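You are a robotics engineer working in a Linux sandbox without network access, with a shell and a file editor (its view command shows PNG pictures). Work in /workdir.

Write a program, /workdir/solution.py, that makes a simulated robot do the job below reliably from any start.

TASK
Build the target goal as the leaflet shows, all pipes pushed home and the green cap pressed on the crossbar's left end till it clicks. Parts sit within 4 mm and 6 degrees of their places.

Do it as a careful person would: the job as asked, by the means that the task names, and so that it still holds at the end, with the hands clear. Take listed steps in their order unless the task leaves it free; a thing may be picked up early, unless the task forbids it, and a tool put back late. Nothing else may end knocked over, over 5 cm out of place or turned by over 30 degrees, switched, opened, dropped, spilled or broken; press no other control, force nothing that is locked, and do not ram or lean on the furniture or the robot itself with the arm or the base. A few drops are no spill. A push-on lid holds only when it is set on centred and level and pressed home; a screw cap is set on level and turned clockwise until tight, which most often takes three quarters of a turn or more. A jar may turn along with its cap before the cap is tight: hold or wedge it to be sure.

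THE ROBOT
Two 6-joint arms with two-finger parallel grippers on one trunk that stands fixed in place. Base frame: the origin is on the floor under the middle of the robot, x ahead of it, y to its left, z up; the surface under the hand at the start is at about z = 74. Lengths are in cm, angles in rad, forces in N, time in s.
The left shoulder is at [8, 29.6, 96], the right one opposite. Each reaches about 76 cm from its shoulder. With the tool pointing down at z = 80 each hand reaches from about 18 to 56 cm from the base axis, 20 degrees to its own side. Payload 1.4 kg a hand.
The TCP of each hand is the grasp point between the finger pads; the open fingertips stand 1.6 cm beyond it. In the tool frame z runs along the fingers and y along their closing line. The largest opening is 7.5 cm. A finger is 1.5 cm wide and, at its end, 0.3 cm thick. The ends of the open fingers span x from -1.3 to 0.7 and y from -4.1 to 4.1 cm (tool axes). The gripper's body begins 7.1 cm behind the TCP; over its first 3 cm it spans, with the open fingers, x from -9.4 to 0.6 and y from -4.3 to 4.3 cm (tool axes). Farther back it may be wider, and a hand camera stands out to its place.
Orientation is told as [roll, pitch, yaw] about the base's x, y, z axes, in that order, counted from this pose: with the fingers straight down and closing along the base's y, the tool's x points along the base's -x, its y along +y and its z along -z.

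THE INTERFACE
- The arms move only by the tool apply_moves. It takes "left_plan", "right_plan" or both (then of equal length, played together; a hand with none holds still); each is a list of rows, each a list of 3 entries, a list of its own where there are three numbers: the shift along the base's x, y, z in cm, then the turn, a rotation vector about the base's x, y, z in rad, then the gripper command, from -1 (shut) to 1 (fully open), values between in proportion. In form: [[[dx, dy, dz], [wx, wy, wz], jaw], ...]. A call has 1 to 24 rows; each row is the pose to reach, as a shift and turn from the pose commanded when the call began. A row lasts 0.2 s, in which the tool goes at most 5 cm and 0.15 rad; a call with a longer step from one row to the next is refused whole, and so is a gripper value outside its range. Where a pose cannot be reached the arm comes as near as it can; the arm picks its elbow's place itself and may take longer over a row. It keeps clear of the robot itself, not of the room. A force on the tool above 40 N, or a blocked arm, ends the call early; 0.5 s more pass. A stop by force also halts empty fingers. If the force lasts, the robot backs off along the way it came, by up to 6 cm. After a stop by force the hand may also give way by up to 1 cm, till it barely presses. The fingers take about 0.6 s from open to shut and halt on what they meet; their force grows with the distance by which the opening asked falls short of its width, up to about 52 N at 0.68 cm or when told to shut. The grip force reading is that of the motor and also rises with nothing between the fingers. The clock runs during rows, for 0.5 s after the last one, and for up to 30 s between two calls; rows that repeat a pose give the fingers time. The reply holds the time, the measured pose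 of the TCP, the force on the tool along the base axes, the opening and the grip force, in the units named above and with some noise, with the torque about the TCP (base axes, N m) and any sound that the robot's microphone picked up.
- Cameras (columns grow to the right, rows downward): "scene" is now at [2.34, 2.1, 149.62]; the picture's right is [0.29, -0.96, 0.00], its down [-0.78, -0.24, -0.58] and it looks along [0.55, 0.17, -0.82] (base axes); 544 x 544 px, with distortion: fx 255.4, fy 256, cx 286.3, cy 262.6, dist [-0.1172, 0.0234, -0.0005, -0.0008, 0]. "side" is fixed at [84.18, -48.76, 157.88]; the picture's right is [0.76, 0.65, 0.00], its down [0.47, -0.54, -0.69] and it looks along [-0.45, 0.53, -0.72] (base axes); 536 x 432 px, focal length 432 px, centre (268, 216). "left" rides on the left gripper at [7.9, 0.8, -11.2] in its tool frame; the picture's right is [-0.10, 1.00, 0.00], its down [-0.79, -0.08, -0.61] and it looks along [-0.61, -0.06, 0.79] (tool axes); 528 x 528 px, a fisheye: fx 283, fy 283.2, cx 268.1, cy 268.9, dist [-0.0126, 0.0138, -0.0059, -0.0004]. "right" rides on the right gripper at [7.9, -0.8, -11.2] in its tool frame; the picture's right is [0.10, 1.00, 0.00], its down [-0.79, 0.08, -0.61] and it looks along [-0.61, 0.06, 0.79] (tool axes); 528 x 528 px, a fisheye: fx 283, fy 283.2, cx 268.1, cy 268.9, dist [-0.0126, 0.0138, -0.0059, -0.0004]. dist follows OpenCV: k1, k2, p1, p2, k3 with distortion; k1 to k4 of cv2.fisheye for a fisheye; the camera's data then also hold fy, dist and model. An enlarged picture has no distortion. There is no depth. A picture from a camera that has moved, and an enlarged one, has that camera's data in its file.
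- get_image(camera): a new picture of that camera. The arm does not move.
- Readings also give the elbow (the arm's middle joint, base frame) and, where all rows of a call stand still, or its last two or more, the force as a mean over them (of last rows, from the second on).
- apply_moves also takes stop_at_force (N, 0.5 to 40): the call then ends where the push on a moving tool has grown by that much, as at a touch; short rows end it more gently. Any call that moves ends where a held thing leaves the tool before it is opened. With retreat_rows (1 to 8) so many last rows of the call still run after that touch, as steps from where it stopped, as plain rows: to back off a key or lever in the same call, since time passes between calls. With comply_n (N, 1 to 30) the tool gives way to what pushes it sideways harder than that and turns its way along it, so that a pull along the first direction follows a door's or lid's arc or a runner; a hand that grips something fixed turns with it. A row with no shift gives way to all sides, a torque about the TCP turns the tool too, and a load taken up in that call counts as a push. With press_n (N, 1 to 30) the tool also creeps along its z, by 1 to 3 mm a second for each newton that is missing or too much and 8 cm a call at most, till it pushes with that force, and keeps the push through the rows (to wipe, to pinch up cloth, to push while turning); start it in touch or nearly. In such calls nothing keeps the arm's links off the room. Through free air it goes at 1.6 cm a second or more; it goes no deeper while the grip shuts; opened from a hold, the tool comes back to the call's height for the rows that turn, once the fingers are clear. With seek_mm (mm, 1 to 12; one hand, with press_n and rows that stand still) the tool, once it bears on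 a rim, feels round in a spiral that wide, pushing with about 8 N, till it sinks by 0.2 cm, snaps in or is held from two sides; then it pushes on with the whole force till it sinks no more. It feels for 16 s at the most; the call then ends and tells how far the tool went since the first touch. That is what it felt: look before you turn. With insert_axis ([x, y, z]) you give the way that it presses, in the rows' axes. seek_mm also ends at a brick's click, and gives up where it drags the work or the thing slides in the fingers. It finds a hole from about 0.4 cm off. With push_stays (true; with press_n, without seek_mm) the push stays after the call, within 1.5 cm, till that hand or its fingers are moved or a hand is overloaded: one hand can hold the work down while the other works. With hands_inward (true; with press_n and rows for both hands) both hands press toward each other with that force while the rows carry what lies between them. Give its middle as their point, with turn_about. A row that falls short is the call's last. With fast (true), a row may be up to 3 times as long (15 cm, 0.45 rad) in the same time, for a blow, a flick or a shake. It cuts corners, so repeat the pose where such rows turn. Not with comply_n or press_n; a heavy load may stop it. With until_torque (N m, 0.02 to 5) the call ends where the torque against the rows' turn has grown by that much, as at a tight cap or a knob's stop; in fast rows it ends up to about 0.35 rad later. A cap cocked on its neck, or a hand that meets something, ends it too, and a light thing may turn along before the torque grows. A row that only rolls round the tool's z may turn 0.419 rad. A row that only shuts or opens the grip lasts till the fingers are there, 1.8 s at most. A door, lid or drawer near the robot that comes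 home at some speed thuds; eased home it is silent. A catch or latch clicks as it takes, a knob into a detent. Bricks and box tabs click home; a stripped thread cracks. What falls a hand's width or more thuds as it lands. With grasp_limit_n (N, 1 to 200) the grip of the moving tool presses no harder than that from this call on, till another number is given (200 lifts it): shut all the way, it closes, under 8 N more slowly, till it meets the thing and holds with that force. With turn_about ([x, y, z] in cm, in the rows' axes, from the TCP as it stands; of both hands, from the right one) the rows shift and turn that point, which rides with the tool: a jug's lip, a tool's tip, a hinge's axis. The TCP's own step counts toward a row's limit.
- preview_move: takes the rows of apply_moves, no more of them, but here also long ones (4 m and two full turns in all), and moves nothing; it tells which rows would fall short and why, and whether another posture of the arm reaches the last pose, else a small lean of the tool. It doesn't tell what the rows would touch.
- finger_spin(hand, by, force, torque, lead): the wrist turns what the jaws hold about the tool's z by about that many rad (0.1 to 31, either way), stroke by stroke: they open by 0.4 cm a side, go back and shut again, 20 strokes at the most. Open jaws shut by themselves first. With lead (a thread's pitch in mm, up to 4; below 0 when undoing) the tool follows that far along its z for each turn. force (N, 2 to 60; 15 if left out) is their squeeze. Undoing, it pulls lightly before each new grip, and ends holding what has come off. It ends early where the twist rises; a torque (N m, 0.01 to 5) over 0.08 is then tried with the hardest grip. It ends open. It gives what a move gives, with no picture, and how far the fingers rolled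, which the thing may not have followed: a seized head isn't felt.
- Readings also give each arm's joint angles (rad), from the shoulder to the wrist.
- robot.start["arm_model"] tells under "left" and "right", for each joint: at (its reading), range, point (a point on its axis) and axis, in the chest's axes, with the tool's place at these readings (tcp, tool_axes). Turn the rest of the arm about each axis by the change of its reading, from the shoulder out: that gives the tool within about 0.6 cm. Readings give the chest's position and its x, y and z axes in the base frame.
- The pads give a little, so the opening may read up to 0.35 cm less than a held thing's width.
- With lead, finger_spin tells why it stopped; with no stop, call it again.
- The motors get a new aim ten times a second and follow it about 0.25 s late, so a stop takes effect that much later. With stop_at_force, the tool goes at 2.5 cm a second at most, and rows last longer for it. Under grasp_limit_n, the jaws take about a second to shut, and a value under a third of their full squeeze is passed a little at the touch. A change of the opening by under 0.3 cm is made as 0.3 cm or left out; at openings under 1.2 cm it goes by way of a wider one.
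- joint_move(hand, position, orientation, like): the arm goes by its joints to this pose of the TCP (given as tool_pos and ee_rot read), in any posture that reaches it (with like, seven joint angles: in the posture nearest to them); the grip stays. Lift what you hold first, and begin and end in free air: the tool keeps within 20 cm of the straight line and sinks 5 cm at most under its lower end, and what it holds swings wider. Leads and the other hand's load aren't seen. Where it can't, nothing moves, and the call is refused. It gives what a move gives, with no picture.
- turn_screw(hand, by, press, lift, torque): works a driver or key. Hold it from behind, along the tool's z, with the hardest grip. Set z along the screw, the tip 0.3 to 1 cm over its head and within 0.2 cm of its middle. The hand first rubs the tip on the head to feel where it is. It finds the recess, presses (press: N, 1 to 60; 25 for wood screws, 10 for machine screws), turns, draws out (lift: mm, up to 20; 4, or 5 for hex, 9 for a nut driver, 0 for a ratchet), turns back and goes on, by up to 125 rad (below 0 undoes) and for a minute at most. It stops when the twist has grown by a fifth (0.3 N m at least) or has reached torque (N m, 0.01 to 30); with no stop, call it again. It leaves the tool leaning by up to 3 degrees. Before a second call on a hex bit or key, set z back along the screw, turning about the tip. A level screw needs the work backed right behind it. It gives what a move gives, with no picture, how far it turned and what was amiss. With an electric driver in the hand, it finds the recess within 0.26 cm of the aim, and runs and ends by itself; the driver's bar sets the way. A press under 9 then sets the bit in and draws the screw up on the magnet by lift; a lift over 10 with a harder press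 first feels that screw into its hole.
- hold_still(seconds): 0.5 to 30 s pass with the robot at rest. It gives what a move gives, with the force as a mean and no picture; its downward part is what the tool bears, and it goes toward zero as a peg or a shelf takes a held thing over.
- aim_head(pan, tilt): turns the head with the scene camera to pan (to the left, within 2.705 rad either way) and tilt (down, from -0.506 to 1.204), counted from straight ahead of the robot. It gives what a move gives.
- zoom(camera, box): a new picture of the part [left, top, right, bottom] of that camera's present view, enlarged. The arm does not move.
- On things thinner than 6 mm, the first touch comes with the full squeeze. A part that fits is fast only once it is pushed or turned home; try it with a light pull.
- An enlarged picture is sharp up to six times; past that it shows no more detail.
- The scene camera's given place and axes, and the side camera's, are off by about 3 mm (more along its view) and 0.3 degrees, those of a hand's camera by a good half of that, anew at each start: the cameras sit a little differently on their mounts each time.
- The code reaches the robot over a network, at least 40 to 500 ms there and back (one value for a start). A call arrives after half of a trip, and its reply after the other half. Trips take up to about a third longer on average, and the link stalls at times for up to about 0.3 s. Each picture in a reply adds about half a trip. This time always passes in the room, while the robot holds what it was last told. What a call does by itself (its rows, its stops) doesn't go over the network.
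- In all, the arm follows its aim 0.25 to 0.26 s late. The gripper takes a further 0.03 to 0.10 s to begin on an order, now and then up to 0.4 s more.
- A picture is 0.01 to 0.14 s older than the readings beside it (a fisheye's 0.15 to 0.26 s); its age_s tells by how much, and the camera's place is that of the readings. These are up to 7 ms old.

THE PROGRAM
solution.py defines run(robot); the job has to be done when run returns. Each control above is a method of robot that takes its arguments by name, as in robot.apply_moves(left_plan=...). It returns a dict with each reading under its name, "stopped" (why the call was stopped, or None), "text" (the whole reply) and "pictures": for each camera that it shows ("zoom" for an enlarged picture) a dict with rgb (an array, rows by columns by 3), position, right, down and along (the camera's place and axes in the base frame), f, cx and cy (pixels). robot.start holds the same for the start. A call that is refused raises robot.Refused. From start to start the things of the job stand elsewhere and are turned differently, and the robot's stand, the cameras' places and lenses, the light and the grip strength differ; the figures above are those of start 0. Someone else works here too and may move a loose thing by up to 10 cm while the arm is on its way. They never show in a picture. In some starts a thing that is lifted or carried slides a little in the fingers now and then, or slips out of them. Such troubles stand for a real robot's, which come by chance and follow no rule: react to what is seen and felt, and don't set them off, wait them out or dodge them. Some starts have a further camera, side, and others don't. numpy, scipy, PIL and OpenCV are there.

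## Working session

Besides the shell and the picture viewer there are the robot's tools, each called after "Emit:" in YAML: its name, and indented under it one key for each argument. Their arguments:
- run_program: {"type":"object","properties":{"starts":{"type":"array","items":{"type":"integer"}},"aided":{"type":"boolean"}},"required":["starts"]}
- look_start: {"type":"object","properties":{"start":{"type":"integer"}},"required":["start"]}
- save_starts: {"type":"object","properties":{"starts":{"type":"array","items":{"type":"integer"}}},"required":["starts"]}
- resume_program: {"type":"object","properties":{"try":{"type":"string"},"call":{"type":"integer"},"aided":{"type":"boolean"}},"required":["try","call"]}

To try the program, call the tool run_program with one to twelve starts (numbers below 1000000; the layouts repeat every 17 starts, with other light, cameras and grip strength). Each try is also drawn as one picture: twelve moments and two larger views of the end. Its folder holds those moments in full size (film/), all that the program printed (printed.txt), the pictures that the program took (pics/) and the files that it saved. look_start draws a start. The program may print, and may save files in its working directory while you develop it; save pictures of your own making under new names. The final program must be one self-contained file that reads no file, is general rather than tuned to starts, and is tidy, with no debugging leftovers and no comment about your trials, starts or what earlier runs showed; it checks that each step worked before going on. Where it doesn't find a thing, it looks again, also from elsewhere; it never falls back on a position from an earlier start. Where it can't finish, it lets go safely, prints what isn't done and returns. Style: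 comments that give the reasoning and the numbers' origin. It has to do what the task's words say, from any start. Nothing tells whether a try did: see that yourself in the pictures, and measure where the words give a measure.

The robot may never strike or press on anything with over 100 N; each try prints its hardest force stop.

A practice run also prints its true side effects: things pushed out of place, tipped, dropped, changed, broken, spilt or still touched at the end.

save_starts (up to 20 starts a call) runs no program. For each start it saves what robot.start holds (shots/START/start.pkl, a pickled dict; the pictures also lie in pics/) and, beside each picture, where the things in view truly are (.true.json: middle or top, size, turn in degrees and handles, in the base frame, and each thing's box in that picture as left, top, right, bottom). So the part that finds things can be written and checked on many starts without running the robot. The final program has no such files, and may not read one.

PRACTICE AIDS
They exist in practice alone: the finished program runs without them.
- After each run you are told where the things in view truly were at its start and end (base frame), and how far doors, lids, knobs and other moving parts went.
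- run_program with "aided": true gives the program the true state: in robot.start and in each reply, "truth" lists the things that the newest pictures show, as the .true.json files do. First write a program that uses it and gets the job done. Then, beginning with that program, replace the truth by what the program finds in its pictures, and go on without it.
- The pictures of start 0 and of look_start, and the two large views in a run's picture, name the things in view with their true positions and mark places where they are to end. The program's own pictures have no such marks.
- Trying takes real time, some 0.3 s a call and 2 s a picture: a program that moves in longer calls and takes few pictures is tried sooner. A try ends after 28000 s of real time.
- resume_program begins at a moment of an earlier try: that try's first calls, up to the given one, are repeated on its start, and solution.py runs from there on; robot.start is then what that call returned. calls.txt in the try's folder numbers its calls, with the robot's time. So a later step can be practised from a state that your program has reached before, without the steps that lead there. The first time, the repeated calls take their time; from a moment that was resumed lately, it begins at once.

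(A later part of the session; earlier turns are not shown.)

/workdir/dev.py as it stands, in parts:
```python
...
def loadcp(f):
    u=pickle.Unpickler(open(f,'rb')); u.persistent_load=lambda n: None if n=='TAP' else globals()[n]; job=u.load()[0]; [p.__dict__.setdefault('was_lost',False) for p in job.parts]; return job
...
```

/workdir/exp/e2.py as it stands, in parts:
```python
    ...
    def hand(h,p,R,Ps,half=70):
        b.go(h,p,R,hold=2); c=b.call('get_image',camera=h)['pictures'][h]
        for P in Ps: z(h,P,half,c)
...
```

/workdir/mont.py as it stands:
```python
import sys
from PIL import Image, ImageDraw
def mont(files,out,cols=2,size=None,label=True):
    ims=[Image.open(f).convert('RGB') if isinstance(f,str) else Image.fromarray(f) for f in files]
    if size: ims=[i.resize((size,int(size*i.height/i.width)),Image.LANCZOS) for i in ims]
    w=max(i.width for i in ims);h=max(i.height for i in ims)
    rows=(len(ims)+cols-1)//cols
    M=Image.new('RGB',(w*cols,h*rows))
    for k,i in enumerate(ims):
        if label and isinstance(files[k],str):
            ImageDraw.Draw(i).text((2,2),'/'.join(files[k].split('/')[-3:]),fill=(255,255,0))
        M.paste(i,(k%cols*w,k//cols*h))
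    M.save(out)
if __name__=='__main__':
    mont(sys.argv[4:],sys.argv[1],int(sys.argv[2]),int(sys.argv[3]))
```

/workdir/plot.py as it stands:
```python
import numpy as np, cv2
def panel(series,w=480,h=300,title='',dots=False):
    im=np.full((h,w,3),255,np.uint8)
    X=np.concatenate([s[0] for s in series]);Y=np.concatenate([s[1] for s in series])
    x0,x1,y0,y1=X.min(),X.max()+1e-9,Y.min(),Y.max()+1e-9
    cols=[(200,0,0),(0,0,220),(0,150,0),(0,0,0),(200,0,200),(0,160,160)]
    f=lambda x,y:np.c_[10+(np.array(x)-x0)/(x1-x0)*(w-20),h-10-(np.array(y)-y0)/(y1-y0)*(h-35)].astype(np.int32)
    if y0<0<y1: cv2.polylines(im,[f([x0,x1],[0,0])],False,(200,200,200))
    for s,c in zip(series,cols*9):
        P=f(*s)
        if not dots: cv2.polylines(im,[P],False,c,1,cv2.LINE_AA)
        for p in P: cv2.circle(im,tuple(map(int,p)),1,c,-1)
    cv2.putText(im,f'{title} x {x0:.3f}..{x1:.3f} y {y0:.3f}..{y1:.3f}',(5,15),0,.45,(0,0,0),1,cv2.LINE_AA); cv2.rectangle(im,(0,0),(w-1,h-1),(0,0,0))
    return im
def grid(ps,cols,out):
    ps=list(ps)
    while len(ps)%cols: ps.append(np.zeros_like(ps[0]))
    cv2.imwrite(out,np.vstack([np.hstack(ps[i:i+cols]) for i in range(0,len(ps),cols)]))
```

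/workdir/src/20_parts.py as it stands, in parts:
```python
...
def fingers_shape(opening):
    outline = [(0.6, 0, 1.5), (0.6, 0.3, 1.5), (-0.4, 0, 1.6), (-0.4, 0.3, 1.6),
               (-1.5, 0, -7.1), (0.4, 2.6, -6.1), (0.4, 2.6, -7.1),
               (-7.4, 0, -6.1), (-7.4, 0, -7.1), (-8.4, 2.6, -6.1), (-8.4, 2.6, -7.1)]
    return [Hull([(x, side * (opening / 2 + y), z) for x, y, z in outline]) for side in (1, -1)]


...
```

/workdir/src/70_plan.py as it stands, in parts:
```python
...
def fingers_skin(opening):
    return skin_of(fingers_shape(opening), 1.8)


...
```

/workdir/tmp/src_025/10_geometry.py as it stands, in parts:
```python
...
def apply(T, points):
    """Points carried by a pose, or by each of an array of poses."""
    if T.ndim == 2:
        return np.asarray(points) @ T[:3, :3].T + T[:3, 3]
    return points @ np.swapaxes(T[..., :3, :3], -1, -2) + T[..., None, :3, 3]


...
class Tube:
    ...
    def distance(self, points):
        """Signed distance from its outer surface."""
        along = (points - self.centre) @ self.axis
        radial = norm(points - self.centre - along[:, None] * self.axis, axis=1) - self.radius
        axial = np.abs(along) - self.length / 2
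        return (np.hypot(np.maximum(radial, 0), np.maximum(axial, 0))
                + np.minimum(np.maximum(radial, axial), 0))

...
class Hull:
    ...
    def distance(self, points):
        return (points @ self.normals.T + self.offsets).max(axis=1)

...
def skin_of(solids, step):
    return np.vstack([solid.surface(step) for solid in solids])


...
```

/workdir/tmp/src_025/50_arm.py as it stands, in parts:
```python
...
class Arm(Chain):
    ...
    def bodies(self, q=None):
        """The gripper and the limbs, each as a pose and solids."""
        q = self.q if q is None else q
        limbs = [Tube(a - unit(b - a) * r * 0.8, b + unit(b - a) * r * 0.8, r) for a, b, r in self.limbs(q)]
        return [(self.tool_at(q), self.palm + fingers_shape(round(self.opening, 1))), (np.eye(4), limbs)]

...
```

```bash
cd /workdir && cat devtail.py exp/f1.py ed.py lg.sh fin.py; cat resume.txt; ls runs | tail -30
```

```text
# ---------------------------------------------------------------- development only
import pickle,sys,os,time,types,io,glob,traceback,shutil
from PIL import Image
np.set_printoptions(precision=2,suppress=True,linewidth=200)
_G=globals()
class _P(pickle.Pickler):
    def persistent_id(s,o):
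        if isinstance(o,type) and _G.get(o.__name__) is o: return o.__name__
        if isinstance(o,Tap): return 'TAP'
def _load(f,tap):
    u=pickle.Unpickler(open(f,'rb')); u.persistent_load=lambda n: tap if n=='TAP' else _G[n]; return u.load()
_LOG=[None];_T0=time.time()
def log(*a):
    if _LOG[0] is None: _LOG[0]=open('log.txt','w')
    print('%4d'%(time.time()-_T0),'#%d'%Tap.n,*a,file=_LOG[0],flush=True)
class Tap:
    n=0
    def __init__(s,r): s.r=r; s.start=r.start; s.Refused=r.Refused; s.calls=[]; s.truth={}
    def __getattr__(s,name):
        def f(**k):
            t=time.time()
            try: r=getattr(s.r,name)(**k)
            except s.Refused as e: log('  REPLY REFUSED',str(e)[:200]); raise
            Tap.n+=1
            d=dict(r); d['pictures']={a:{x:y for x,y in v.items() if x!='rgb'} for a,v in r.get('pictures',{}).items()}
            s.calls.append((Tap.n,name,k,d,time.time()-t)); s.last=r
            odd=[l for l in r['text'].split('\n')[1:] if not l.startswith(('left_','right_','chest','head','left joints','right joints','stops so far'))]
            if name not in('zoom','get_image') and (odd or r['stopped']): log('  REPLY',odd,r['stopped'])
            return r
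        return f
def checkpoint(job,tag):
    _P(open('cp_%04d.pkl'%Tap.n,'wb')).dump((job,Tap.n,tag)); log('CHECKPOINT',tag)
def overlay(view,sets,k=1):
    im=np.ascontiguousarray(np.clip(view.rgb,0,255).astype(np.uint8))
    for e in sets:
        if not len(e): continue
        off,w=e.match(2.5)
        for p,o,ww in zip(e.uv,off,w):
            cv2.circle(im,tuple(np.round(p*8).astype(int).tolist()),6,(0,255,0) if ww>0 and abs(o)<1.2 else (255,0,255),-1,cv2.LINE_AA,3)
    return im
def wrap(cls,name,before=None,after=None):
    if not hasattr(cls,name): return
    f=getattr(cls,name)
    def g(s,*a,**k):
        c=before(s,*a,**k) if before else None
        t=time.time(); r=f(s,*a,**k)
        if after: after(s,r,c,time.time()-t,*a,**k)
        return r
    setattr(cls,name,g)
def _refit(s,r,c,dt,views,parts,*a,**k):
    if QUIET[0] or not r: return
    cams=[[n for n,c in s.cameras.items() if c is v.camera][0] for v in views]
    log('  view',*['%s%d'%(c[0],v.f[0]) for c,v in zip(cams,views)],'n%d'%(NS[0]-c),' '.join('%s:%d/%d'%(p.name.replace(' ','')[:6],v[0]*100,v[1]*100) for p,v in r.items()))
    for view in views:
        b=s.blockers(view.camera)
        if len(parts)==1 or view.f[0]<300 or cams[0]=='scene': Image.fromarray(overlay(view,[Edges(view,p,[x[1:] for x in b if x[0] is not p]) for p in s.known if view.shows(view.pixels(apply(p.pose,p.skin))).any()])).save('ov_%04d.jpg'%view.n,quality=88)
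NS=[0]
wrap(Room,'study',before=lambda *a:NS.__setitem__(0,NS[0]+1))
wrap(Room,'refit',before=lambda *a:NS[0],after=_refit)
wrap(Room,'snap',after=lambda s,r,*a,**k:setattr(r,'n',Tap.n))
QUIET=[0]
def _sb(s,part,*a): QUIET[0]=1; SC.clear()
def _sa(s,r,c,dt,part,*a): QUIET[0]=0; log('search',part.name,part.known,part.centre,'z',part.pose[:3,2],np.array(SC),'%.0fs'%dt)
SC=[]
wrap(Room,'search',_sb,_sa); wrap(Room,'suppose',after=lambda s,r,*a:SC.append(r))
wrap(Part,'lose',before=lambda s:log('LOST',s.name,s.centre))
def _sbinit(s,*a): log('SETBACK',*a); SB.append(Tap.n); Exception.__init__(s,*a)
Setback.__init__=_sbinit
def gname(g):
    R=g.tool[:3,:3]; return 'at%s z%s x%s w%.1f'%(g.tool[:3,3].round(1),R[:,2].round(1),R[:,0].round(1),g.width)
def _route(s,r,c,dt,part,*a):
    log('route',part.name,part.centre,r[0],r[1].name if r[0]=='pick' else '',gname(r[2]) if r[0] in('pick','pass') else '','%.1fs'%dt)
wrap(Planner,'route',after=_route)
MOVES=[]
def _follow(s,r,c,dt,arm,post,*a,**k):
    post=np.atleast_2d(post); e=arm.q-post[-1]; MOVES.append((arm.name,c,post,arm.q,arm.motors,arm.weight(arm.q),Tap.n))
    log('  move',arm.name,len(post),arm.hand.pose[:3,3],'err',arm.hand.pose[:3,3]-arm.tool_at(post[-1])[:3,3],'dq',((post[-1]-c[0])*1e3).round().astype(int),'e',(e*1e3).round().astype(int),'F',arm.force.round(0))
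wrap(Rig,'follow',before=lambda s,arm,*a,**k:(arm.q,arm.motors,arm.slack),after=_follow)
wrap(Rig,'grip',after=lambda s,r,c,dt,arm,*a,**k:log('  grip',arm.name,a,arm.opening,s.robot.last[arm.name+'_grip_force']))
def from_truth(job,truth):
    names={'goal frame':'frame','post pad':'pad','tee fitting':'tee','slip cap':'black cap','net panel':'net'}
    for t in truth:
        n=names.get(t['name'],t['name']);c=np.array(t['centre']);R=rot(Z*(t['yaw']+90)*DEG)
        T=pose(c,R@rot(-Y*90*DEG))@shift(-Z*t['size'][2]/2) if t['tilt']>45 else pose((c[0],c[1],t['foot_top_z'][0]),R)
        p=[p for p in job.parts if p.name==n and not p.known][0]
        p.place(T);p.loosen((.1,.1,.03),(.001,.001,.5*DEG),shift(c));p.known=True
    job.note_stands()
def side(job,point,half=14):
    c=job.robot.start['pictures'].get('side')
    if c is None: return
    l=apply(inv(camera_pose(c)),point); u,v=Lens(c).project(l[None])[0]; h=int(half*c['f']/l[2]); u=int(np.clip(u,h,536-h));v=int(np.clip(v,h,432-h))
    Image.fromarray(job.robot.zoom(camera='side',box=[u-h,v-h,u+h,v+h])['pictures']['zoom']['rgb']).save('ov_%04d.jpg'%Tap.n)
def finish(job):
    try: job.persist(job.stand_back)
    except Exception: log(traceback.format_exc())
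    m=job.missing(); truth_report(job); log('DONE',m); print('missing',m,'setbacks',SB)
SB=[]
def run(robot):
    tap=Tap(robot)
    try:
        shutil.copy('/workdir/solution.py','solution_used.py')
        if robot.start.get('clock',1)>0:
            job,Tap.n,tag=_load(open('/workdir/resume.txt').read().strip(),tap)
            tap.start=pickle.load(open(os.path.dirname(open('/workdir/resume.txt').read().strip())+'/start.pkl','rb'))
        else: job,tag=None,None
        pickle.dump(tap.start,open('start.pkl','wb'))
        experiment(tap,job,tag)
    except Exception: log(traceback.format_exc()); print(traceback.format_exc()[-150:])
    finally: pickle.dump((tap.calls,MOVES),open('calls.pkl','wb'))
def _watch(s,r,c,dt,part,seat,*a,**k):
    o=seat.offset(part); log('OFFSET',o[0],o[1]/DEG,'gates',seat.depth,'doubt',part.doubt(part.pose,seat.hosts[0])*sigmas(1,1/DEG))
wrap(Worker,'watch',after=_watch)
def _press(s,r,c,dt,part,seat,force,*a,**k):
    o=seat.offset(part); log('  press',force,'F',part.holder.force.round(1),o[0],o[1]/DEG,part.holder.opening)
wrap(Worker,'press',after=_press)
def truth_report(job):
    """believed against true places, frame axes"""
    t=job.robot.last.get('truth')
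    if not t: return
    names={'goal frame':'frame','post pad':'pad','tee fitting':'tee','slip cap':'black cap','net panel':'net'}
    fr=[x for x in t if x['name']=='goal frame']
    if not fr: return
    c=np.array(fr[0]['centre']); F=pose((c[0],c[1],74),rot(Z*(fr[0]['yaw']+90)*DEG))
    log('TRUE frame',c,fr[0]['yaw'],fr[0]['tilt'],'believed',job.frame.pose[:3,3])
    for p in job.parts[2:]:
        if p.fitted:
            xs=[x for x in t if names.get(x['name'],x['name'])==p.name]
            if xs:
                x=min(xs,key=lambda x:norm(np.array(x['centre'])-p.centre))
                log('TRUE',p.name,apply(inv(F),x['centre']),'yaw %.1f tilt %.1f'%(x['yaw']-fr[0]['yaw'],x['tilt']),np.array(x['foot_top_z'])-74,'believed',apply(inv(job.frame.pose),p.centre),rotvec((inv(job.frame.pose)@p.pose)[:3,:3])/DEG)
wrap(Worker,'inspect',after=lambda s,r,c,dt,part,seat,*a:log('END',seat.offset(part)[0],seat.offset(part)[1]/DEG))
wrap(Worker,'gauge',after=lambda s,r,c,dt,top,*a:log('GAUGE',top.name,r))
def experiment(robot,job,tag):
    if job is None:
        job=Worker(robot); job.persist(job.prepare); tag=0
        Image.fromarray(np.uint8(np.clip(job.snap('scene',[apply(job.leaflet.pose,(3,-9,5))],13).rgb,0,255))).save('leaflet.jpg')
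        checkpoint(job,0)
    for p,(n,k) in zip(job.parts,kit()): p.kind=k; p.__dict__.setdefault('was_lost',False)
    for i,(name,seat) in enumerate(job.steps()):
        if i<tag: continue
        log('STEP',i,name)
        if not job.persist(job.add,name,seat): break
        side(job,job.frame.centre+8*Z,20); truth_report(job)
        checkpoint(job,i+1)
    else:
        for top in job.fitted('black cap')+job.fitted('tee'): job.persist(job.straighten,top)
    finish(job)
import glob
def sub(key,old,new):
    f=glob.glob(f'/workdir/src/{key}*.py')[0] if key[0].isdigit() else key
    s=open(f).read(); assert s.count(old)==1,(f,s.count(old),old[:60]); open(f,'w').write(s.replace(old,new))
def span(key,a,b,new):
    f=glob.glob(f'/workdir/src/{key}*.py')[0] if key[0].isdigit() else key
    s=open(f).read(); assert s.count(a)==1,(f,s.count(a),a); i=s.index(a); j=s.index(b,i+1) if b else len(s); open(f,'w').write(s[:i]+new+s[j:])
#!/bin/bash
# lg.sh run [from-call] [to-call] [pattern]
awk -v a=${2:-0} -v b=${3:-99999} '{n=substr($2,2)+0; if($2!~/^#/)n=last; last=n; if(n>=a&&n<=b)print}' /workdir/runs/$1*/log.txt | grep -E "${4:-STEP|route|OFFSET|press|END|REPLY|grip|SETB|Error}" | sed -e 's/gates.*//' -e 's/  */ /g' -e 's/^ *[0-9]* #/#/' | cut -c1-${W:-150}
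# final true errors (mm) of a run from its log
import sys,glob,re,numpy as np
NOM={'net':[(6,0,9.9)],'yellow target':[(-.5,6.8,4.2)],'blue target':[(-.5,0,6.2)],'orange target':[(-.5,-6.8,4.2)],'pad':[(-6,12.5,11.4),(-6,-12.5,11.4)],'short pipe':[(6,12.5,9.4),(6,-12.5,9.4)],'long pipe':[(-6,12.5,11.4),(-6,-12.5,11.4)],'tee':[(-6,12.5,20.2),(-6,-12.5,20.2)],'black cap':[(6,12.5,15.2),(6,-12.5,15.2)],'crossbar':[(-6,0,21.4)]}
for d in sorted(glob.glob('runs/%s*'%sys.argv[1])):
    t=open(d+'/log.txt').read(); out=[]
    for l in t[t.rfind('TRUE frame'):].split('\n')[1:]:
        m=re.search(r'TRUE ([a-z ]+) \[([^\]]*)\] yaw (\S+) tilt (\S+)',l)
        if m:
            e=min(np.linalg.norm(np.array(m[2].split(),float)-n) for n in NOM[m[1]]); tl=abs((float(m[4])+45)%90-45)
            out.append('%s%.0f%s'%(m[1][:3],e*10,'/%d°'%tl if tl>1 else ''))
    print(d[5:],t.strip().split('\n')[-1].split()[:2],*out)
/workdir/runs/026_start78/cp_0830.pkl
022_start43
022_start49
022_start80
023_start49
023_start50
023_start51
023_start52
024_start53
024_start57
024_start59
024_start67
025_start61
025_start62
025_start64
025_start65
025_start70
025_start84
026_start68
026_start75
026_start76
026_start78
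026_start82
026_start84
027_start78
028_start78
029_start78
030_start78
031_start78
032_start78
033_start78
```

```bash
cd /workdir && W=210 ./lg.sh 026_start75 1010 1110 "STEP|route|SETB|LOST|grip|move|view|search|REPLY"
```

```text
#1010 view r283 n2 leafle:99/93 frame:72/34 net:79/74 yellow:65/37 blueta:60/45 orange:70/25 pad:100/50 pad:93/43 tee:68/41 blackc:68/33 blackc:90/59
#1010 view s942 n2 leafle:99/50 frame:77/62 net:91/22 yellow:92/72 blueta:87/71 orange:92/72 pad:94/45 pad:91/33 tee:70/37 tee:84/68 greenc:95/70 blackc:75/27 blackc:70/39
#1010 view l283 n2 leafle:98/90 frame:63/45 net:77/61 blueta:73/47 orange:65/36 pad:84/51 pad:81/63 tee:38/12 tee:68/32 blackc:56/20
#1010 view r283 s942 l283 n2 crossb:80/34
#1011 STEP 15 green cap
#1012 view s812 n2 leafle:98/50 frame:70/47 net:89/7 yellow:92/75 blueta:82/60 orange:90/69 pad:96/58 pad:91/47 crossb:98/50 tee:62/26 tee:85/54 greenc:95/74 blackc:74/18 blackc:68/18
#1012 route green cap [ 76.3 -33.84 74.8 ] pick right at[-1.1 0. 2.1] z[ 0.8 0. -0.6] x[-0.6 0. -0.8] w2.8 0.8s
#1013 move left 20 [ 22.6 32.72 131.77] err [-0.12 0.2 -0. ] dq [-537 -789 -665 1133 344 185] e [ 4 -4 4 -2 18 3] F [-0. -0. -2.]
#1015 move right 23 [ 71.78 -33.54 79.15] err [0.11 0.19 0.5 ] dq [ 127 820 -607 -682 591 -1402] e [ 1 -10 5 -4 -6 8] F [-1. 0. 0.]
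#1016 view r908 n1 leafle:94/50
#1016 view r908 n3 greenc:53/5
#1017 move right 1 [ 71.7 -34.43 78.65] err [-0.02 -0.36 -0.07] dq [-22 16 -23 22 -67 -63] e [-5 2 -2 1 5 5] F [-0. -1. -0.]
#1018 move right 5 [ 75.14 -33.77 75.58] err [-0.09 0.19 -0.32] dq [ 12 291 -480 187 1 0] e [ 3 0 12 -10 0 2] F [ 2. 0. -0.]
#1019 view r730 n3 leafle:89/50
#1020 move right 2 [ 75.07 -33.66 76. ] err [-0.06 0. -0.18] dq [ 11 -70 98 -37 2 7] e [ 1 -4 18 -16 4 3] F [ 2. -0. -0.]
#1021 view r733 n1 leafle:95/50
#1021 view r733 n3 greenc:13/5
#1022 move right 1 [ 75.44 -33.83 76.74] err [0.25 0.01 0.74] dq [ -6 13 -25 15 -4 -7] e [ 0 -4 -17 12 -2 -4] F [ 2. -1. -1.]
#1023 view r700 n2 leafle:87/50
#1023 view r700 n3 greenc:37/5
#1024 move right 2 [ 75.23 -33.79 76.19] err [0.03 0.11 0.25] dq [ -6 10 21 -21 0 -1] e [ 2 -5 1 3 2 -4] F [ 1. -0. -0.]
#1025 view r720 n2 leafle:88/50
#1025 view r720 n3 greenc:19/5
#1026 move right 1 [ 75.02 -34.05 75.5 ] err [-0.19 -0.13 -0.44] dq [ -6 19 -28 10 -4 3] e [-2 1 11 -6 -1 0] F [ 2. -0. 0.]
#1027 grip right (0, 200) 2.36 54.5
#1028 move right 6 [ 74.77 -34.05 79.44] err [-0.19 0. -0.61] dq [ 0 -82 -15 97 0 0] e [ 0 6 5 -1 0 0] F [ 1. 0. -1.]
#1029 view r283 n1 leafle:96/75
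#1029 view r283 n1 greenc:92/45
#1029 route green cap [ 75.85 -34.07 78.82] pass at[0.8 0. 1.5] z[-1. 0. -0.] x[-0. 0. 1.] w2.8 0.8s
#1031 move right 40 [36.55 9.18 91.01] err [0.12 0.01 0.1 ] dq [ 1206 -845 1665 -1173 984 1626] e [ 0 -1 -8 11 9 -4] F [-0. 0. 1.]
#1033 move left 19 [37.06 11.19 95.85] err [0.13 0.11 0.13] dq [ 383 791 663 -324 -423 1471] e [-3 2 -9 7 1 -7] F [ 0. 1. -2.]
#1034 view l871 n2 frame:87/50 pad:100/50
#1034 view l871 n1 greenc:97/50
#1035 move left 1 [37.97 10.94 95.84] err [ 0.12 0.16 -0.02] dq [ 5 30 -36 -5 -4 7] e [-5 0 0 -3 1 -5] F [-0. 0. -1.]
#1036 move left 5 [38.12 9.12 92.36] err [-0.26 0.3 0.51] dq [ 56 74 73 -167 11 59] e [ -9 -11 -6 29 -9 -5] F [-2. 2. 3.]
#1037 view l791 n1 frame:96/49 pad:95/50
#1037 view l791 n1 greenc:98/50
#1038 move left 4 [38.49 7.56 90.37] err [-0.03 0.35 0.7 ] dq [ 11 97 37 -146 -103 7] e [-12 -12 -11 32 -11 -9] F [-1. 4. 4.]
#1039 view l791 n1 frame:100/50 pad:92/50
#1039 view l791 n1 greenc:98/50
#1040 move left 4 [38.66 6.18 88.41] err [-0.03 0.81 0.48] dq [ 28 80 59 -200 -84 35] e [-23 -12 -5 40 -12 -10] F [-1. 7. 4.]
#1041 view l776 n1 frame:100/50
#1041 view l776 n1 greenc:98/50
#1042 move left 4 [38.89 4.79 86.95] err [0.14 1.1 0.74] dq [ 40 127 -49 -69 -76 0] e [-33 -13 -8 53 -21 -23] F [-2. 10. 6.]
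#1043 view l778 n1 frame:100/50
#1043 view l778 n1 greenc:98/50
#1044 move left 4 [38.93 3.53 85.82] err [0.1 1.29 0.8 ] dq [ 50 88 -8 -128 -47 44] e [-37 -15 -4 62 -29 -15] F [-1. 13. 7.]
#1044 SETBACK something keeps the fingers from the green cap
#1045 grip right (0, 200) 2.36 53.7
#1046 view s920 n2 leafle:100/50 frame:75/64 net:88/46 yellow:93/78 blueta:88/69 orange:90/67 pad:93/54 pad:93/32 crossb:96/63 tee:63/29 tee:81/66 greenc:96/50 blackc:78/34 blackc:71/28
#1046 route green cap [39.17 -0.4 82.9 ] pass at[-0.8 0. 2.1] z[ 0.7 0. -0.7] x[-0.7 0. -0.7] w2.8 1.0s
#1048 move left 27 [ 22.83 32.42 131.78] err [ 0.1 -0.09 0.01] dq [ -477 -1223 -700 855 768 -1552] e [ 7 2 0 -1 3 8] F [ 0. 2. -0.]
#1050 move right 29 [29.73 -0.06 89.36] err [ 0.06 -0.15 0.02] dq [ -300 -473 -63 675 -1527 -2180] e [ 1 -1 -6 13 13 15] F [-0. 0. 0.]
#1052 move left 24 [29.34 6.39 92.56] err [ 0.14 0.12 -0.11] dq [ 726 464 1121 -867 -587 -853] e [-8 6 -1 1 -7 -9] F [0. 0. 0.]
#1053 view l899 n2 greenc:90/48
#1054 move left 5 [29.45 3.57 89.94] err [-0.1 0.43 0.37] dq [ 88 127 30 -212 47 104] e [-14 -17 -2 28 -16 -11] F [-0. 5. 2.]
#1055 view l784 n2 greenc:82/26
#1056 move left 2 [29.06 2.45 88.75] err [-0.44 0.4 -0.07] dq [ 24 58 20 -126 -8 63] e [-12 -7 4 27 -29 -18] F [-0. 7. 2.]
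#1057 view l798 n2 greenc:82/23
#1058 move left 2 [28.86 1.36 87.46] err [-0.4 0.61 -0.3 ] dq [ 32 57 28 -160 13 94] e [-11 -7 9 26 -15 -15] F [-1. 10. 3.]
#1059 view l813 n2 greenc:83/20
#1060 move left 3 [28.43 -0.15 86.5 ] err [-0.72 0.61 -0.1 ] dq [ 23 83 10 -170 -30 54] e [-21 -9 11 28 -56 -9] F [-2. 10. 6.]
#1061 view l787 n2 greenc:82/16
#1062 move left 2 [28.56 -0.89 85.79] err [-0.3 0.91 -0.04] dq [ 36 60 3 -134 37 52] e [-29 -13 9 37 -45 -15] F [-2. 14. 3.]
#1062 SETBACK something keeps the fingers from the green cap
#1063 grip right (0, 200) 2.34 53.9
#1064 view s801 n2 leafle:97/50 frame:72/56 net:87/40 yellow:91/69 blueta:83/63 orange:96/50 pad:87/36 pad:86/42 crossb:94/56 tee:64/26 tee:79/62 blackc:82/55 blackc:74/31
#1064 route green cap [28.99 -4.33 84.22] pass at[0.8 0. 1.5] z[-1. 0. -0.] x[-0. 0. 1.] w2.8 1.0s
#1066 move left 30 [ 22.69 32.92 131.85] err [-0.05 0.39 0.08] dq [ -849 -805 -1242 1523 678 556] e [-68 0 0 -3 -51 1] F [-2. -0. -1.]
#1067 move right 14 [31.39 -0.84 97.11] err [-0.08 0.01 -0.19] dq [ 536 -5 -69 -107 1145 -873] e [ 0 -1 4 -1 -9 2] F [ 1. 0. -0.]
#1068 move left 21 [ 32.74 2.68 100.09] err [ 0.03 0.14 -0.03] dq [ 787 1007 126 0 -394 244] e [ -2 7 -10 14 3 -2] F [-1. 0. -1.]
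#1069 view l886 n2 frame:68/46 pad:96/50
#1069 view l886 n1 greenc:95/47
#1070 move left 5 [32.15 1.08 97.44] err [-0.22 0.47 1.39] dq [ 45 25 128 -176 5 65] e [-12 -25 -15 38 -15 -4] F [0. 3. 5.]
#1071 view l850 n2 frame:58/19 pad:93/50
#1071 view l850 n2 greenc:91/37
#1072 move left 5 [31.72 -0.96 94.66] err [0.19 0. 0.61] dq [ 23 41 108 -166 -79 42] e [ -7 -5 -12 9 -14 -9] F [0. 2. 4.]
#1073 view l705 n2 frame:73/53 pad:93/50
#1073 view l705 n3 greenc:44/21
#1074 move left 1 [31.76 -1.03 94.61] err [0.28 0.22 0.74] dq [ 10 12 14 -21 2 8] e [-10 -12 -9 12 -5 -1] F [-0. 3. 4.]
#1075 view l703 n2 frame:72/51 pad:92/50
#1075 view l703 n3 greenc:36/15
#1076 move left 1 [31.68 -1.09 94.5 ] err [0.23 0.21 0.7 ] dq [ 11 13 11 -16 2 2] e [ -9 -11 -11 15 -2 0] F [0. 4. 4.]
#1077 view l705 n2 frame:72/53 pad:95/50
#1077 view l705 n3 greenc:41/21
#1078 move left 1 [31.73 -1.16 94.44] err [0.29 0.19 0.67] dq [ 9 13 11 -16 0 -1] e [ -8 -10 -11 12 0 -3] F [-0. 3. 4.]
#1079 grip left (0, 200) 3.31 53.9
#1079 SETBACK the fingers missed the green cap
#1080 grip right (0, 200) 2.65 53.5
#1081 grip left (4.46,) 4.45 0.0
#1082 move left 4 [32.25 1.19 98.08] err [ 0.37 0.04 -0.05] dq [-57 -41 -94 167 -13 -64] e [ -4 8 -11 1 4 -6] F [0. 0. 0.]
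#1083 view s921 n2 leafle:100/50 frame:73/64 net:91/28 blueta:87/75 orange:89/67 pad:88/32 crossb:98/50 tee:63/33 greenc:100/50 blackc:85/61
#1083 route green cap [31.62 -2.21 92.54] pass at[-1. 0. 2.3] z[ 0.7 0. -0.7] x[-0.7 0. -0.7] w2.8 1.3s
#1084 move left 21 [ 22.52 32.67 131.63] err [-0.21 0.15 -0.12] dq [ -719 -1020 -223 116 530 -297] e [ -7 -10 11 -2 1 -5] F [ 1. -0. -1.]
#1085 move right 18 [46.04 6.78 86.64] err [-0.03 0.01 0.2 ] dq [ -571 536 -516 -355 -1152 707] e [ 2 -5 -1 6 4 -1] F [-1. -0. -0.]
#1087 move left 25 [44.25 13.32 89.48] err [0.24 0.04 0.13] dq [ 388 805 1029 -1222 -677 -1144] e [-3 4 -8 2 -4 -4] F [-0. 0. -1.]
#1088 view l893 n2 frame:86/6 yellow:96/50 orange:72/46 pad:94/16 pad:84/50
#1088 view l893 n2 greenc:80/33
#1089 move left 5 [45.71 10.01 86.98] err [0.04 0.12 0.21] dq [ 58 154 -13 -222 -28 74] e [ -9 -2 -6 11 -17 1] F [-1. 2. 1.]
#1090 view l746 n2 frame:83/16 net:100/50 yellow:96/50 orange:50/46 pad:85/50 pad:57/25
#1090 view l746 n3 greenc:65/16
#1091 move left 1 [46.22 9.42 86.89] err [0.01 0.08 0.31] dq [ 6 39 -20 -30 -22 -10] e [ -6 -6 1 -1 -13 4] F [-2. 2. 1.]
#1092 view l745 n2 frame:87/22 net:92/50 yellow:90/48 pad:93/50 pad:84/49
#1092 view l745 n3 greenc:68/18
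#1093 move left 1 [46.49 8.84 86.84] err [-0.06 -0.05 0.38] dq [ 9 29 -21 -5 0 -6] e [ -4 -7 5 -9 -18 -1] F [-2. 2. 2.]
#1094 view l731 n2 frame:86/26 net:92/50 yellow:52/24 pad:93/50 pad:97/50
#1094 view l731 n3 greenc:63/13
#1095 move left 1 [46.55 8.62 86.54] err [-0.15 0.23 0.31] dq [ 8 28 -17 -9 2 10] e [ -5 -15 15 -10 -4 5] F [-3. 2. 0.]
#1096 view l744 n2 frame:86/26 net:80/50 yellow:89/49 pad:92/50 pad:91/49
#1096 view l744 n3 greenc:55/7
#1097 move left 1 [46.92 8. 86.53] err [ 0.07 -0.04 0.48] dq [ 10 30 -22 -3 -1 1] e [ -8 -4 -6 3 -27 -1] F [-1. 3. 2.]
#1098 grip left (0, 200) 2.68 53.8
#1099 grip right (4.36,) 4.36 0.0
#1100 move right 4 [46. 1.68 89.35] err [0.07 0.18 0.27] dq [ -43 -149 98 65 -30 -34] e [ 1 0 -9 6 -3 -3] F [-0. -0. -0.]
#1101 view l283 n2 leafle:90/49 frame:66/45 net:91/72 yellow:77/50 pad:92/81 pad:78/25 crossb:65/44 tee:65/27 blackc:73/15
#1101 view l283 n1 greenc:89/64
#1103 move right 32 [ 23.91 -32.93 131.6 ] err [-0.19 -0.22 0.14] dq [ -757 -1037 -662 1122 430 1011] e [-42 -9 7 -9 -32 -5] F [ 1. -0. -1.]
#1103 route green cap [47.59 6.58 85.12] fit 0.8s
#1105 move left 19 [51.73 16.75 94.8 ] err [ 0.04 -0.31 -0.55] dq [-349 106 -21 -517 -94 2621] e [ 7 15 -4 0 4 -4] F [ 0. 1. -1.]
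#1107 move right 21 [ 50.37 -25.66 98.58] err [-0.2 0.17 0.19] dq [ -74 1141 300 -294 -839 1216] e [ 3 -6 2 8 -1 -5] F [ 0. -0. 0.]
#1108 view r283 n2 leafle:98/91 frame:75/40 net:78/77 yellow:52/21 blueta:51/40 pad:83/35 pad:92/34 tee:69/36 tee:59/25 blackc:59/19 blackc:80/41
#1108 view r283 n2 crossb:73/36
#1109 move right 5 [ 52.21 -22.63 95.69] err [0.11 0.04 0.06] dq [ 79 41 64 -202 26 127] e [ 1 5 -12 9 0 -3] F [ 1. -0. -0.]
#1110 view r283 n2 leafle:98/89 frame:80/40 net:79/69 yellow:51/21 blueta:49/36 pad:91/50 pad:84/16 tee:77/51 blackc:71/50 blackc:80/61
#1110 view r283 n2 crossb:74/42
```

```bash
cd /workdir && cat tmp/pp.py; cat dev.py; ls runs/026_start75 | grep -v ov_ | head -40
```

```text
# pp.py run size cols n1 n2 ... : montage of raw pictures
import sys; from replay import picmap; import glob,subprocess
d=glob.glob('runs/'+sys.argv[1]+'*')[0]; calls,pm=picmap(d)
from PIL import Image,ImageDraw
size,cols=int(sys.argv[2]),int(sys.argv[3]); ns=[int(x) for x in sys.argv[4:] if int(x) in pm]
im=Image.new('RGB',(size*cols,size*((len(ns)+cols-1)//cols)))
for i,n in enumerate(ns):
    p=Image.open(pm[n][:-4]+'png').convert('RGB').resize((size,size),Image.LANCZOS); ImageDraw.Draw(p).text((2,2),str(n),fill='yellow'); im.paste(p,(i%cols*size,i//cols*size))
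im.save('tmp/m.png')
import os
os.environ.setdefault('OPENBLAS_NUM_THREADS','1')
import glob,json,pickle,sys,time
from PIL import Image
for _f in sorted(glob.glob('/workdir/src/*.py')): exec(compile(open(_f).read(),_f,'exec'))
from mont import mont
from plot import panel,grid
np.set_printoptions(precision=3,suppress=True,linewidth=200)
def loadpic(f):
    f=f.replace('.png','').replace('.json','')
    d=json.load(open(f+'.json')); d['rgb']=np.array(Image.open(f+'.png').convert('RGB')); return d
def overlay(view,sets,k=2,extra=()):
    im=cv2.resize(np.clip(view.rgb,0,255).astype(np.uint8),None,fx=k,fy=k,interpolation=cv2.INTER_CUBIC)
    for e in sets:
        if not len(e): continue
        off,w=e.match(2.5)
        for p,o,ww in zip(e.uv,off,w):
            cv2.circle(im,tuple(np.round(((p+.5)*k-.5)*8).astype(int).tolist()),8,(0,255,0) if ww>0 and abs(o)<1.2 else (255,0,255),-1,cv2.LINE_AA,3)
    for T,solids in extra:
        eye=apply(inv(T),view.camera.pose[:3,3])
        for s in solids:
            for pts,*_ in s.edges(eye,.15):
                for p in view.pixels(apply(T,pts)):
                    if np.abs(p).max()<2000: cv2.circle(im,tuple(np.round((p+.5)*k-.5).astype(int).tolist()),0,(0,255,255),-1)
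    return im

def loadcp(f):
    u=pickle.Unpickler(open(f,'rb')); u.persistent_load=lambda n: None if n=='TAP' else globals()[n]; job=u.load()[0]; [p.__dict__.setdefault('was_lost',False) for p in job.parts]; return job
def gname(g):
    R=g.tool[:3,:3]
    if abs(g.width-2.83)<.01 and abs(R[0,2])>.01:
        p=apply(g.tool,(-.2,0,0)); b=-p[0]/R[0,2]; return '(p%d b%.2f h%.2f)'%(round(np.degrees(np.arctan2(R[0,2],-R[2,2]))),b,p[2]+b*R[2,2])
    return 'at%s z%s x%s w%.1f'%(g.tool[:3,3].round(1),R[:,2].round(1),R[:,0].round(1),g.width)
from replay import picmap
def rundir(r): return glob.glob('runs/'+r+'*')[0]
calls.pkl
calls.txt
cp_0025.pkl
cp_0094.pkl
cp_0174.pkl
cp_0236.pkl
cp_0340.pkl
cp_0398.pkl
cp_0447.pkl
cp_0490.pkl
cp_0540.pkl
cp_0587.pkl
cp_0640.pkl
cp_0686.pkl
cp_0745.pkl
cp_0815.pkl
cp_0863.pkl
cp_1011.pkl
cp_1151.pkl
film
film.png
leaflet.jpg
log.txt
pics
printed.txt
solution.py
solution_used.py
start.pkl
```

```bash
cd /workdir && python3 - 026_start75 330 5 1016 1019 1021 1023 1025 1029 1034 1037 1039 1043 1053 1055 1069 1073 1088 < tmp/pp.py
```

```text
(no output)
```

View /workdir/tmp/m.png

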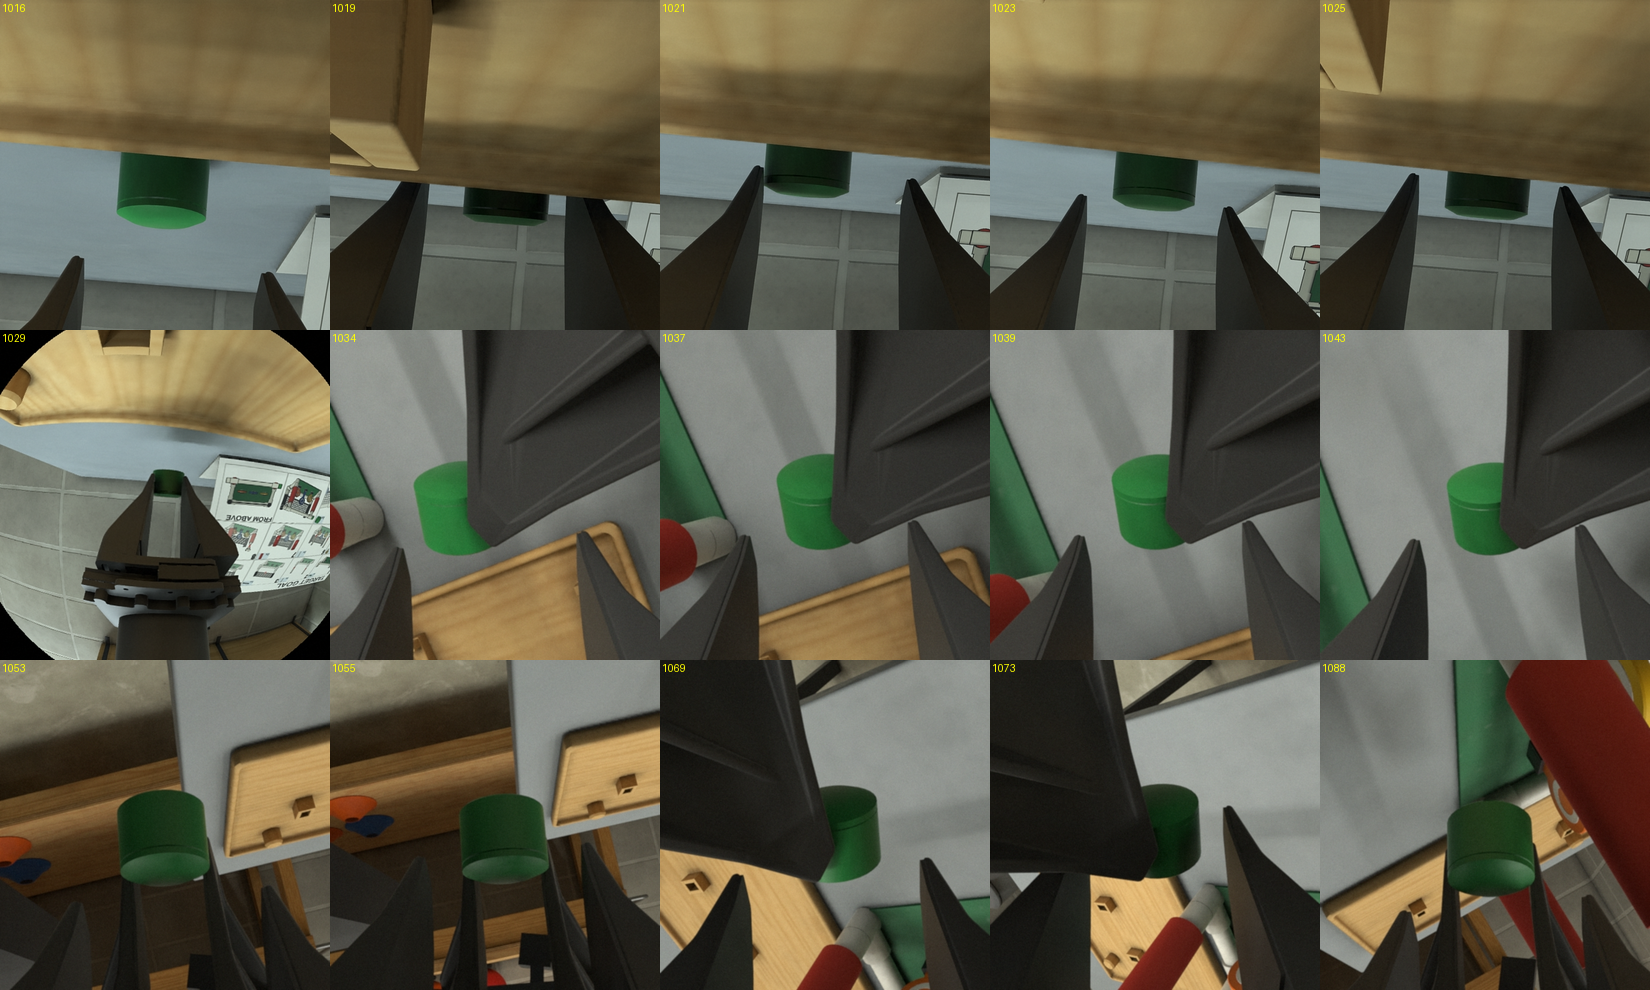

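```bash
cd /workdir && cat replay.py | head -70; time python3 - 026_start75 1029,1037,1055,1071,1090 < replay.py 2>&1 | tail -3; ls tmp/st_026_start75*
```

```text
"""replay.py run from_call stop1,stop2,...  : replays recorded replies through the run's own code; pickles the job just before the given calls"""
import os; os.environ.setdefault('OPENBLAS_NUM_THREADS','1')
import sys,glob,json,pickle,numpy as np
from PIL import Image
def picmap(d):
    calls,_=pickle.load(open(d+'/calls.pkl','rb'))
    fs=sorted([f for f in glob.glob(d+'/pics/*.json') if not os.path.basename(f).startswith('000_')],key=lambda f:int(os.path.basename(f).split('_')[0]))
    ns=[c[0] for c in calls if c[3]['pictures']]
    return calls,dict(zip(ns,fs[len(fs)-len(ns):]))
if __name__=='__main__':
    d=os.path.abspath(glob.glob('runs/'+sys.argv[1]+'*')[0]); stops=[int(x) for x in sys.argv[2].split(',')]
    calls,pm=picmap(d); calls={c[0]:c for c in calls}
    G={'__name__':'sol'}; exec(compile(open(d+'/solution_used.py').read(),'sol','exec'),G)
    os.makedirs('tmp/rp',exist_ok=True); os.chdir('tmp/rp')
    class Done(BaseException): pass
    J=[None]
    class Fake:
        start=pickle.load(open(d+'/start.pkl','rb'))
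        class Refused(Exception): pass
        def __getattr__(s,name):
            def f(**k):
                n=G['Tap'].n+1
                if n in stops:
                    G['_P'](open('../st_%s_%d.pkl'%(sys.argv[1],n),'wb')).dump((J[0],n,0)); stops.remove(n)
                    if not stops or any(n<c<min(stops) for c in cps): raise Done
                c=calls[n]; assert c[1]==name,(n,name,c[1])
                r=dict(c[3]); r['pictures']={a:dict(v,rgb=np.array(Image.open(pm[n][:-4]+'png').convert('RGB'))) for a,v in r['pictures'].items()}
                return r
            return f
    cps=[int(f[-8:-4]) for f in glob.glob(d+'/cp_*.pkl')]
    G['Room'].study=G['Room'].study.__closure__[2].cell_contents
    while stops:
        tap=G['Tap'](Fake()); c=[c for c in cps if c<min(stops)]
        if c: J[0],G['Tap'].n,tag=G['_load'](d+'/cp_%04d.pkl'%max(c),tap); job=J[0]
        else:
            job=tag=None; init=G['Worker'].__init__
            def i2(s,r): init(s,r); J[0]=s
            G['Worker'].__init__=i2
        try: G['experiment'](tap,job,tag)
        except Done: pass
tmp/st_026_start75_1029.pkl
tmp/st_026_start75_1037.pkl
tmp/st_026_start75_1055.pkl
tmp/st_026_start75_1071.pkl
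tmp/st_026_start75_1090.pkl
real	0m15.262s
user	0m14.995s
sys	0m0.247s
```

```bash
cd /workdir && cat > tmp/a.py <<'E'
from dev import *
for n in (1029,1037,1055,1071,1090):
    j=loadcp('tmp/st_026_start75_%d.pkl'%n); cap=[p for p in j.parts if p.name=='green cap'][0]
    print(n,'cap in right hand',apply(inv(j.right.hand.pose),cap.centre),(inv(j.right.hand.pose)@cap.pose)[:3,2])
    if n==1029: continue
    rel=inv(j.right.hand.pose)@j.left.hand.pose
    print(rel[:3].round(2))
    for a,b in ((j.left,j.right),(j.right,j.left)):
        (T,g),(_,limbs)=b.bodies()
        for nm,pts in (('fing',skin_of(fingers_shape(round(a.opening,1)),.3)),('fing coarse',fingers_skin(round(a.opening,1))),('palm',a.palm_skin)):
            P=apply(inv(T)@a.hand.pose,pts)
            d=[s.distance(P) for s in g]; k=int(np.argmin([x.min() for x in d]))
            print('  ',a.name,nm,np.array([x.min() for x in d]).round(2),pts[d[k].argmin()],P[d[k].argmin()])
E
python3 - < tmp/a.py
```

```text
1029 cap in right hand [-0.278  0.002  1.42 ] [-0.773  0.001 -0.634]
1037 cap in right hand [-0.724  0.004  1.842] [-0.785  0.001 -0.619]
[[-0.8   0.6  -0.08 -0.4 ]
 [-0.09 -0.25 -0.96  3.76]
 [-0.59 -0.76  0.25  0.78]]
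   left fing [ 2.97  7.92  7.75 10.29 11.55 -0.04  2.81] [0.491 2.3   1.055] [ 0.499  2.128 -0.996]
   left fing coarse [ 3.24  7.92  7.82 10.3  11.59  0.02  2.81] [0.6 2.3 1.5] [ 0.378  1.688 -0.948]
   left palm [ 5.19  9.75  8.37 11.9  12.72  5.91 10.69] [ 0.6  4.3 -7.1] [ 2.225  9.486 -4.656]
   right fing [ 5.    9.88  8.96 10.71  9.02 -0.08  2.24] [ 0.541  1.962 -1.021] [0.487 2.385 1.205]
   right fing coarse [ 5.    9.91  9.   10.73  9.08  0.08  2.24] [ 0.525  2.362 -1.35 ] [0.659 2.527 0.737]
   right palm [ 4.5  10.04 10.83 10.11  8.45  3.56  8.78] [ 0.6  4.3 -7.1] [ 3.832  6.484 -2.595]
1055 cap in right hand [-0.955 -0.028  2.165] [-0.79   0.008 -0.612]
[[ 0.04 -0.01  1.   -4.07]
 [-0.01 -1.   -0.01 -0.18]
 [ 1.   -0.01 -0.04  2.35]]
   left fing [ 1.28  5.7   3.48 11.42 16.96  1.65  1.66] [-8.4  4.9 -6.1] [-10.592  -4.916  -5.816]
   left fing coarse [ 1.28  5.72  3.48 11.42 16.97  1.65  1.66] [-8.4  4.9 -6.1] [-10.592  -4.916  -5.816]
   left palm [ 2.06  4.9   2.55 11.4  19.44  2.66  2.76] [-8.15 -4.3  -7.1 ] [-11.461   4.293  -5.436]
   right fing [ 3.09  5.95  5.29 11.24 16.75  1.79  1.68] [-0.941  1.605  1.08 ] [-1.153 -1.809  3.157]
   right fing coarse [ 3.09  5.95  5.29 11.25 16.76  1.79  1.68] [-1.067  1.642  0.958] [-1.28  -1.843  3.036]
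   right palm [ 2.13  4.94  4.33 10.79 18.19  1.85  1.83] [-9.4  4.3 -7.1] [-9.722 -4.318 -4.968]
1071 cap in right hand [-0.725 -0.024  2.202] [-0.785  0.001 -0.619]
[[-0.8  -0.52 -0.32  0.24]
 [ 0.01 -0.53  0.85 -4.14]
 [-0.6   0.67  0.43  0.28]]
   left fing [2.64 7.64 7.85 8.61 8.09 2.56 0.09] [ 0.564 -2.3    1.352] [ 0.553 -1.766 -1.028]
   left fing coarse [2.64 7.67 8.   8.61 8.09 2.56 0.1 ] [ 0.6 -2.3  1.5] [ 0.477 -1.64  -0.986]
   left palm [3.62 9.26 9.   9.33 8.77 9.53 4.16] [ 0.6 -4.3 -7.1] [ 4.219 -7.851 -6.025]
   right fing [ 4.21  9.31  8.92 10.63  9.71  2.48  0.09] [ 0.541 -1.912 -1.021] [ 0.567 -2.212  1.235]
   right fing coarse [ 4.21  9.32  8.96 10.63  9.74  2.5   0.24] [ 0.533 -2.117 -1.367] [ 0.781 -2.331  0.915]
   right palm [ 3.68  9.1  11.1  10.07  8.78  8.03  3.77] [ 0.6 -4.3 -7.1] [ 4.169 -5.048 -3.417]
1090 cap in right hand [-0.686 -0.008  2.09 ] [-0.84   0.012 -0.542]
[[ 0.16 -0.03  0.99 -3.05]
 [ 0.03 -1.   -0.04  0.15]
 [ 0.99  0.04 -0.16  2.28]]
   left fing [ 1.85  6.03  4.05 11.39 16.4   0.78  0.92] [-0.709 -2.4    1.26 ] [-1.838  2.477  1.292]
   left fing coarse [ 1.85  6.04  4.05 11.4  16.4   0.82  0.92] [-0.4 -2.4  1.6] [-1.455  2.475  1.544]
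   left palm [ 1.99  5.35  3.24 11.75 19.67  2.61  2.94] [-9.4 -4.3 -7.1] [-11.393   4.403  -6.059]
   right fing [ 2.98  5.99  5.18 11.26 16.29  0.97  0.83] [-0.724  1.693  1.288] [-0.564 -1.652  2.389]
   right fing coarse [ 2.98  5.99  5.18 11.28 16.29  1.03  0.88] [-1.067  1.792  0.958] [-0.94  -1.751  2.099]
   right palm [ 2.13  5.32  4.33 11.3  18.76  2.55  2.15] [-9.4  4.3 -7.1] [-10.119  -4.298  -4.968]
```

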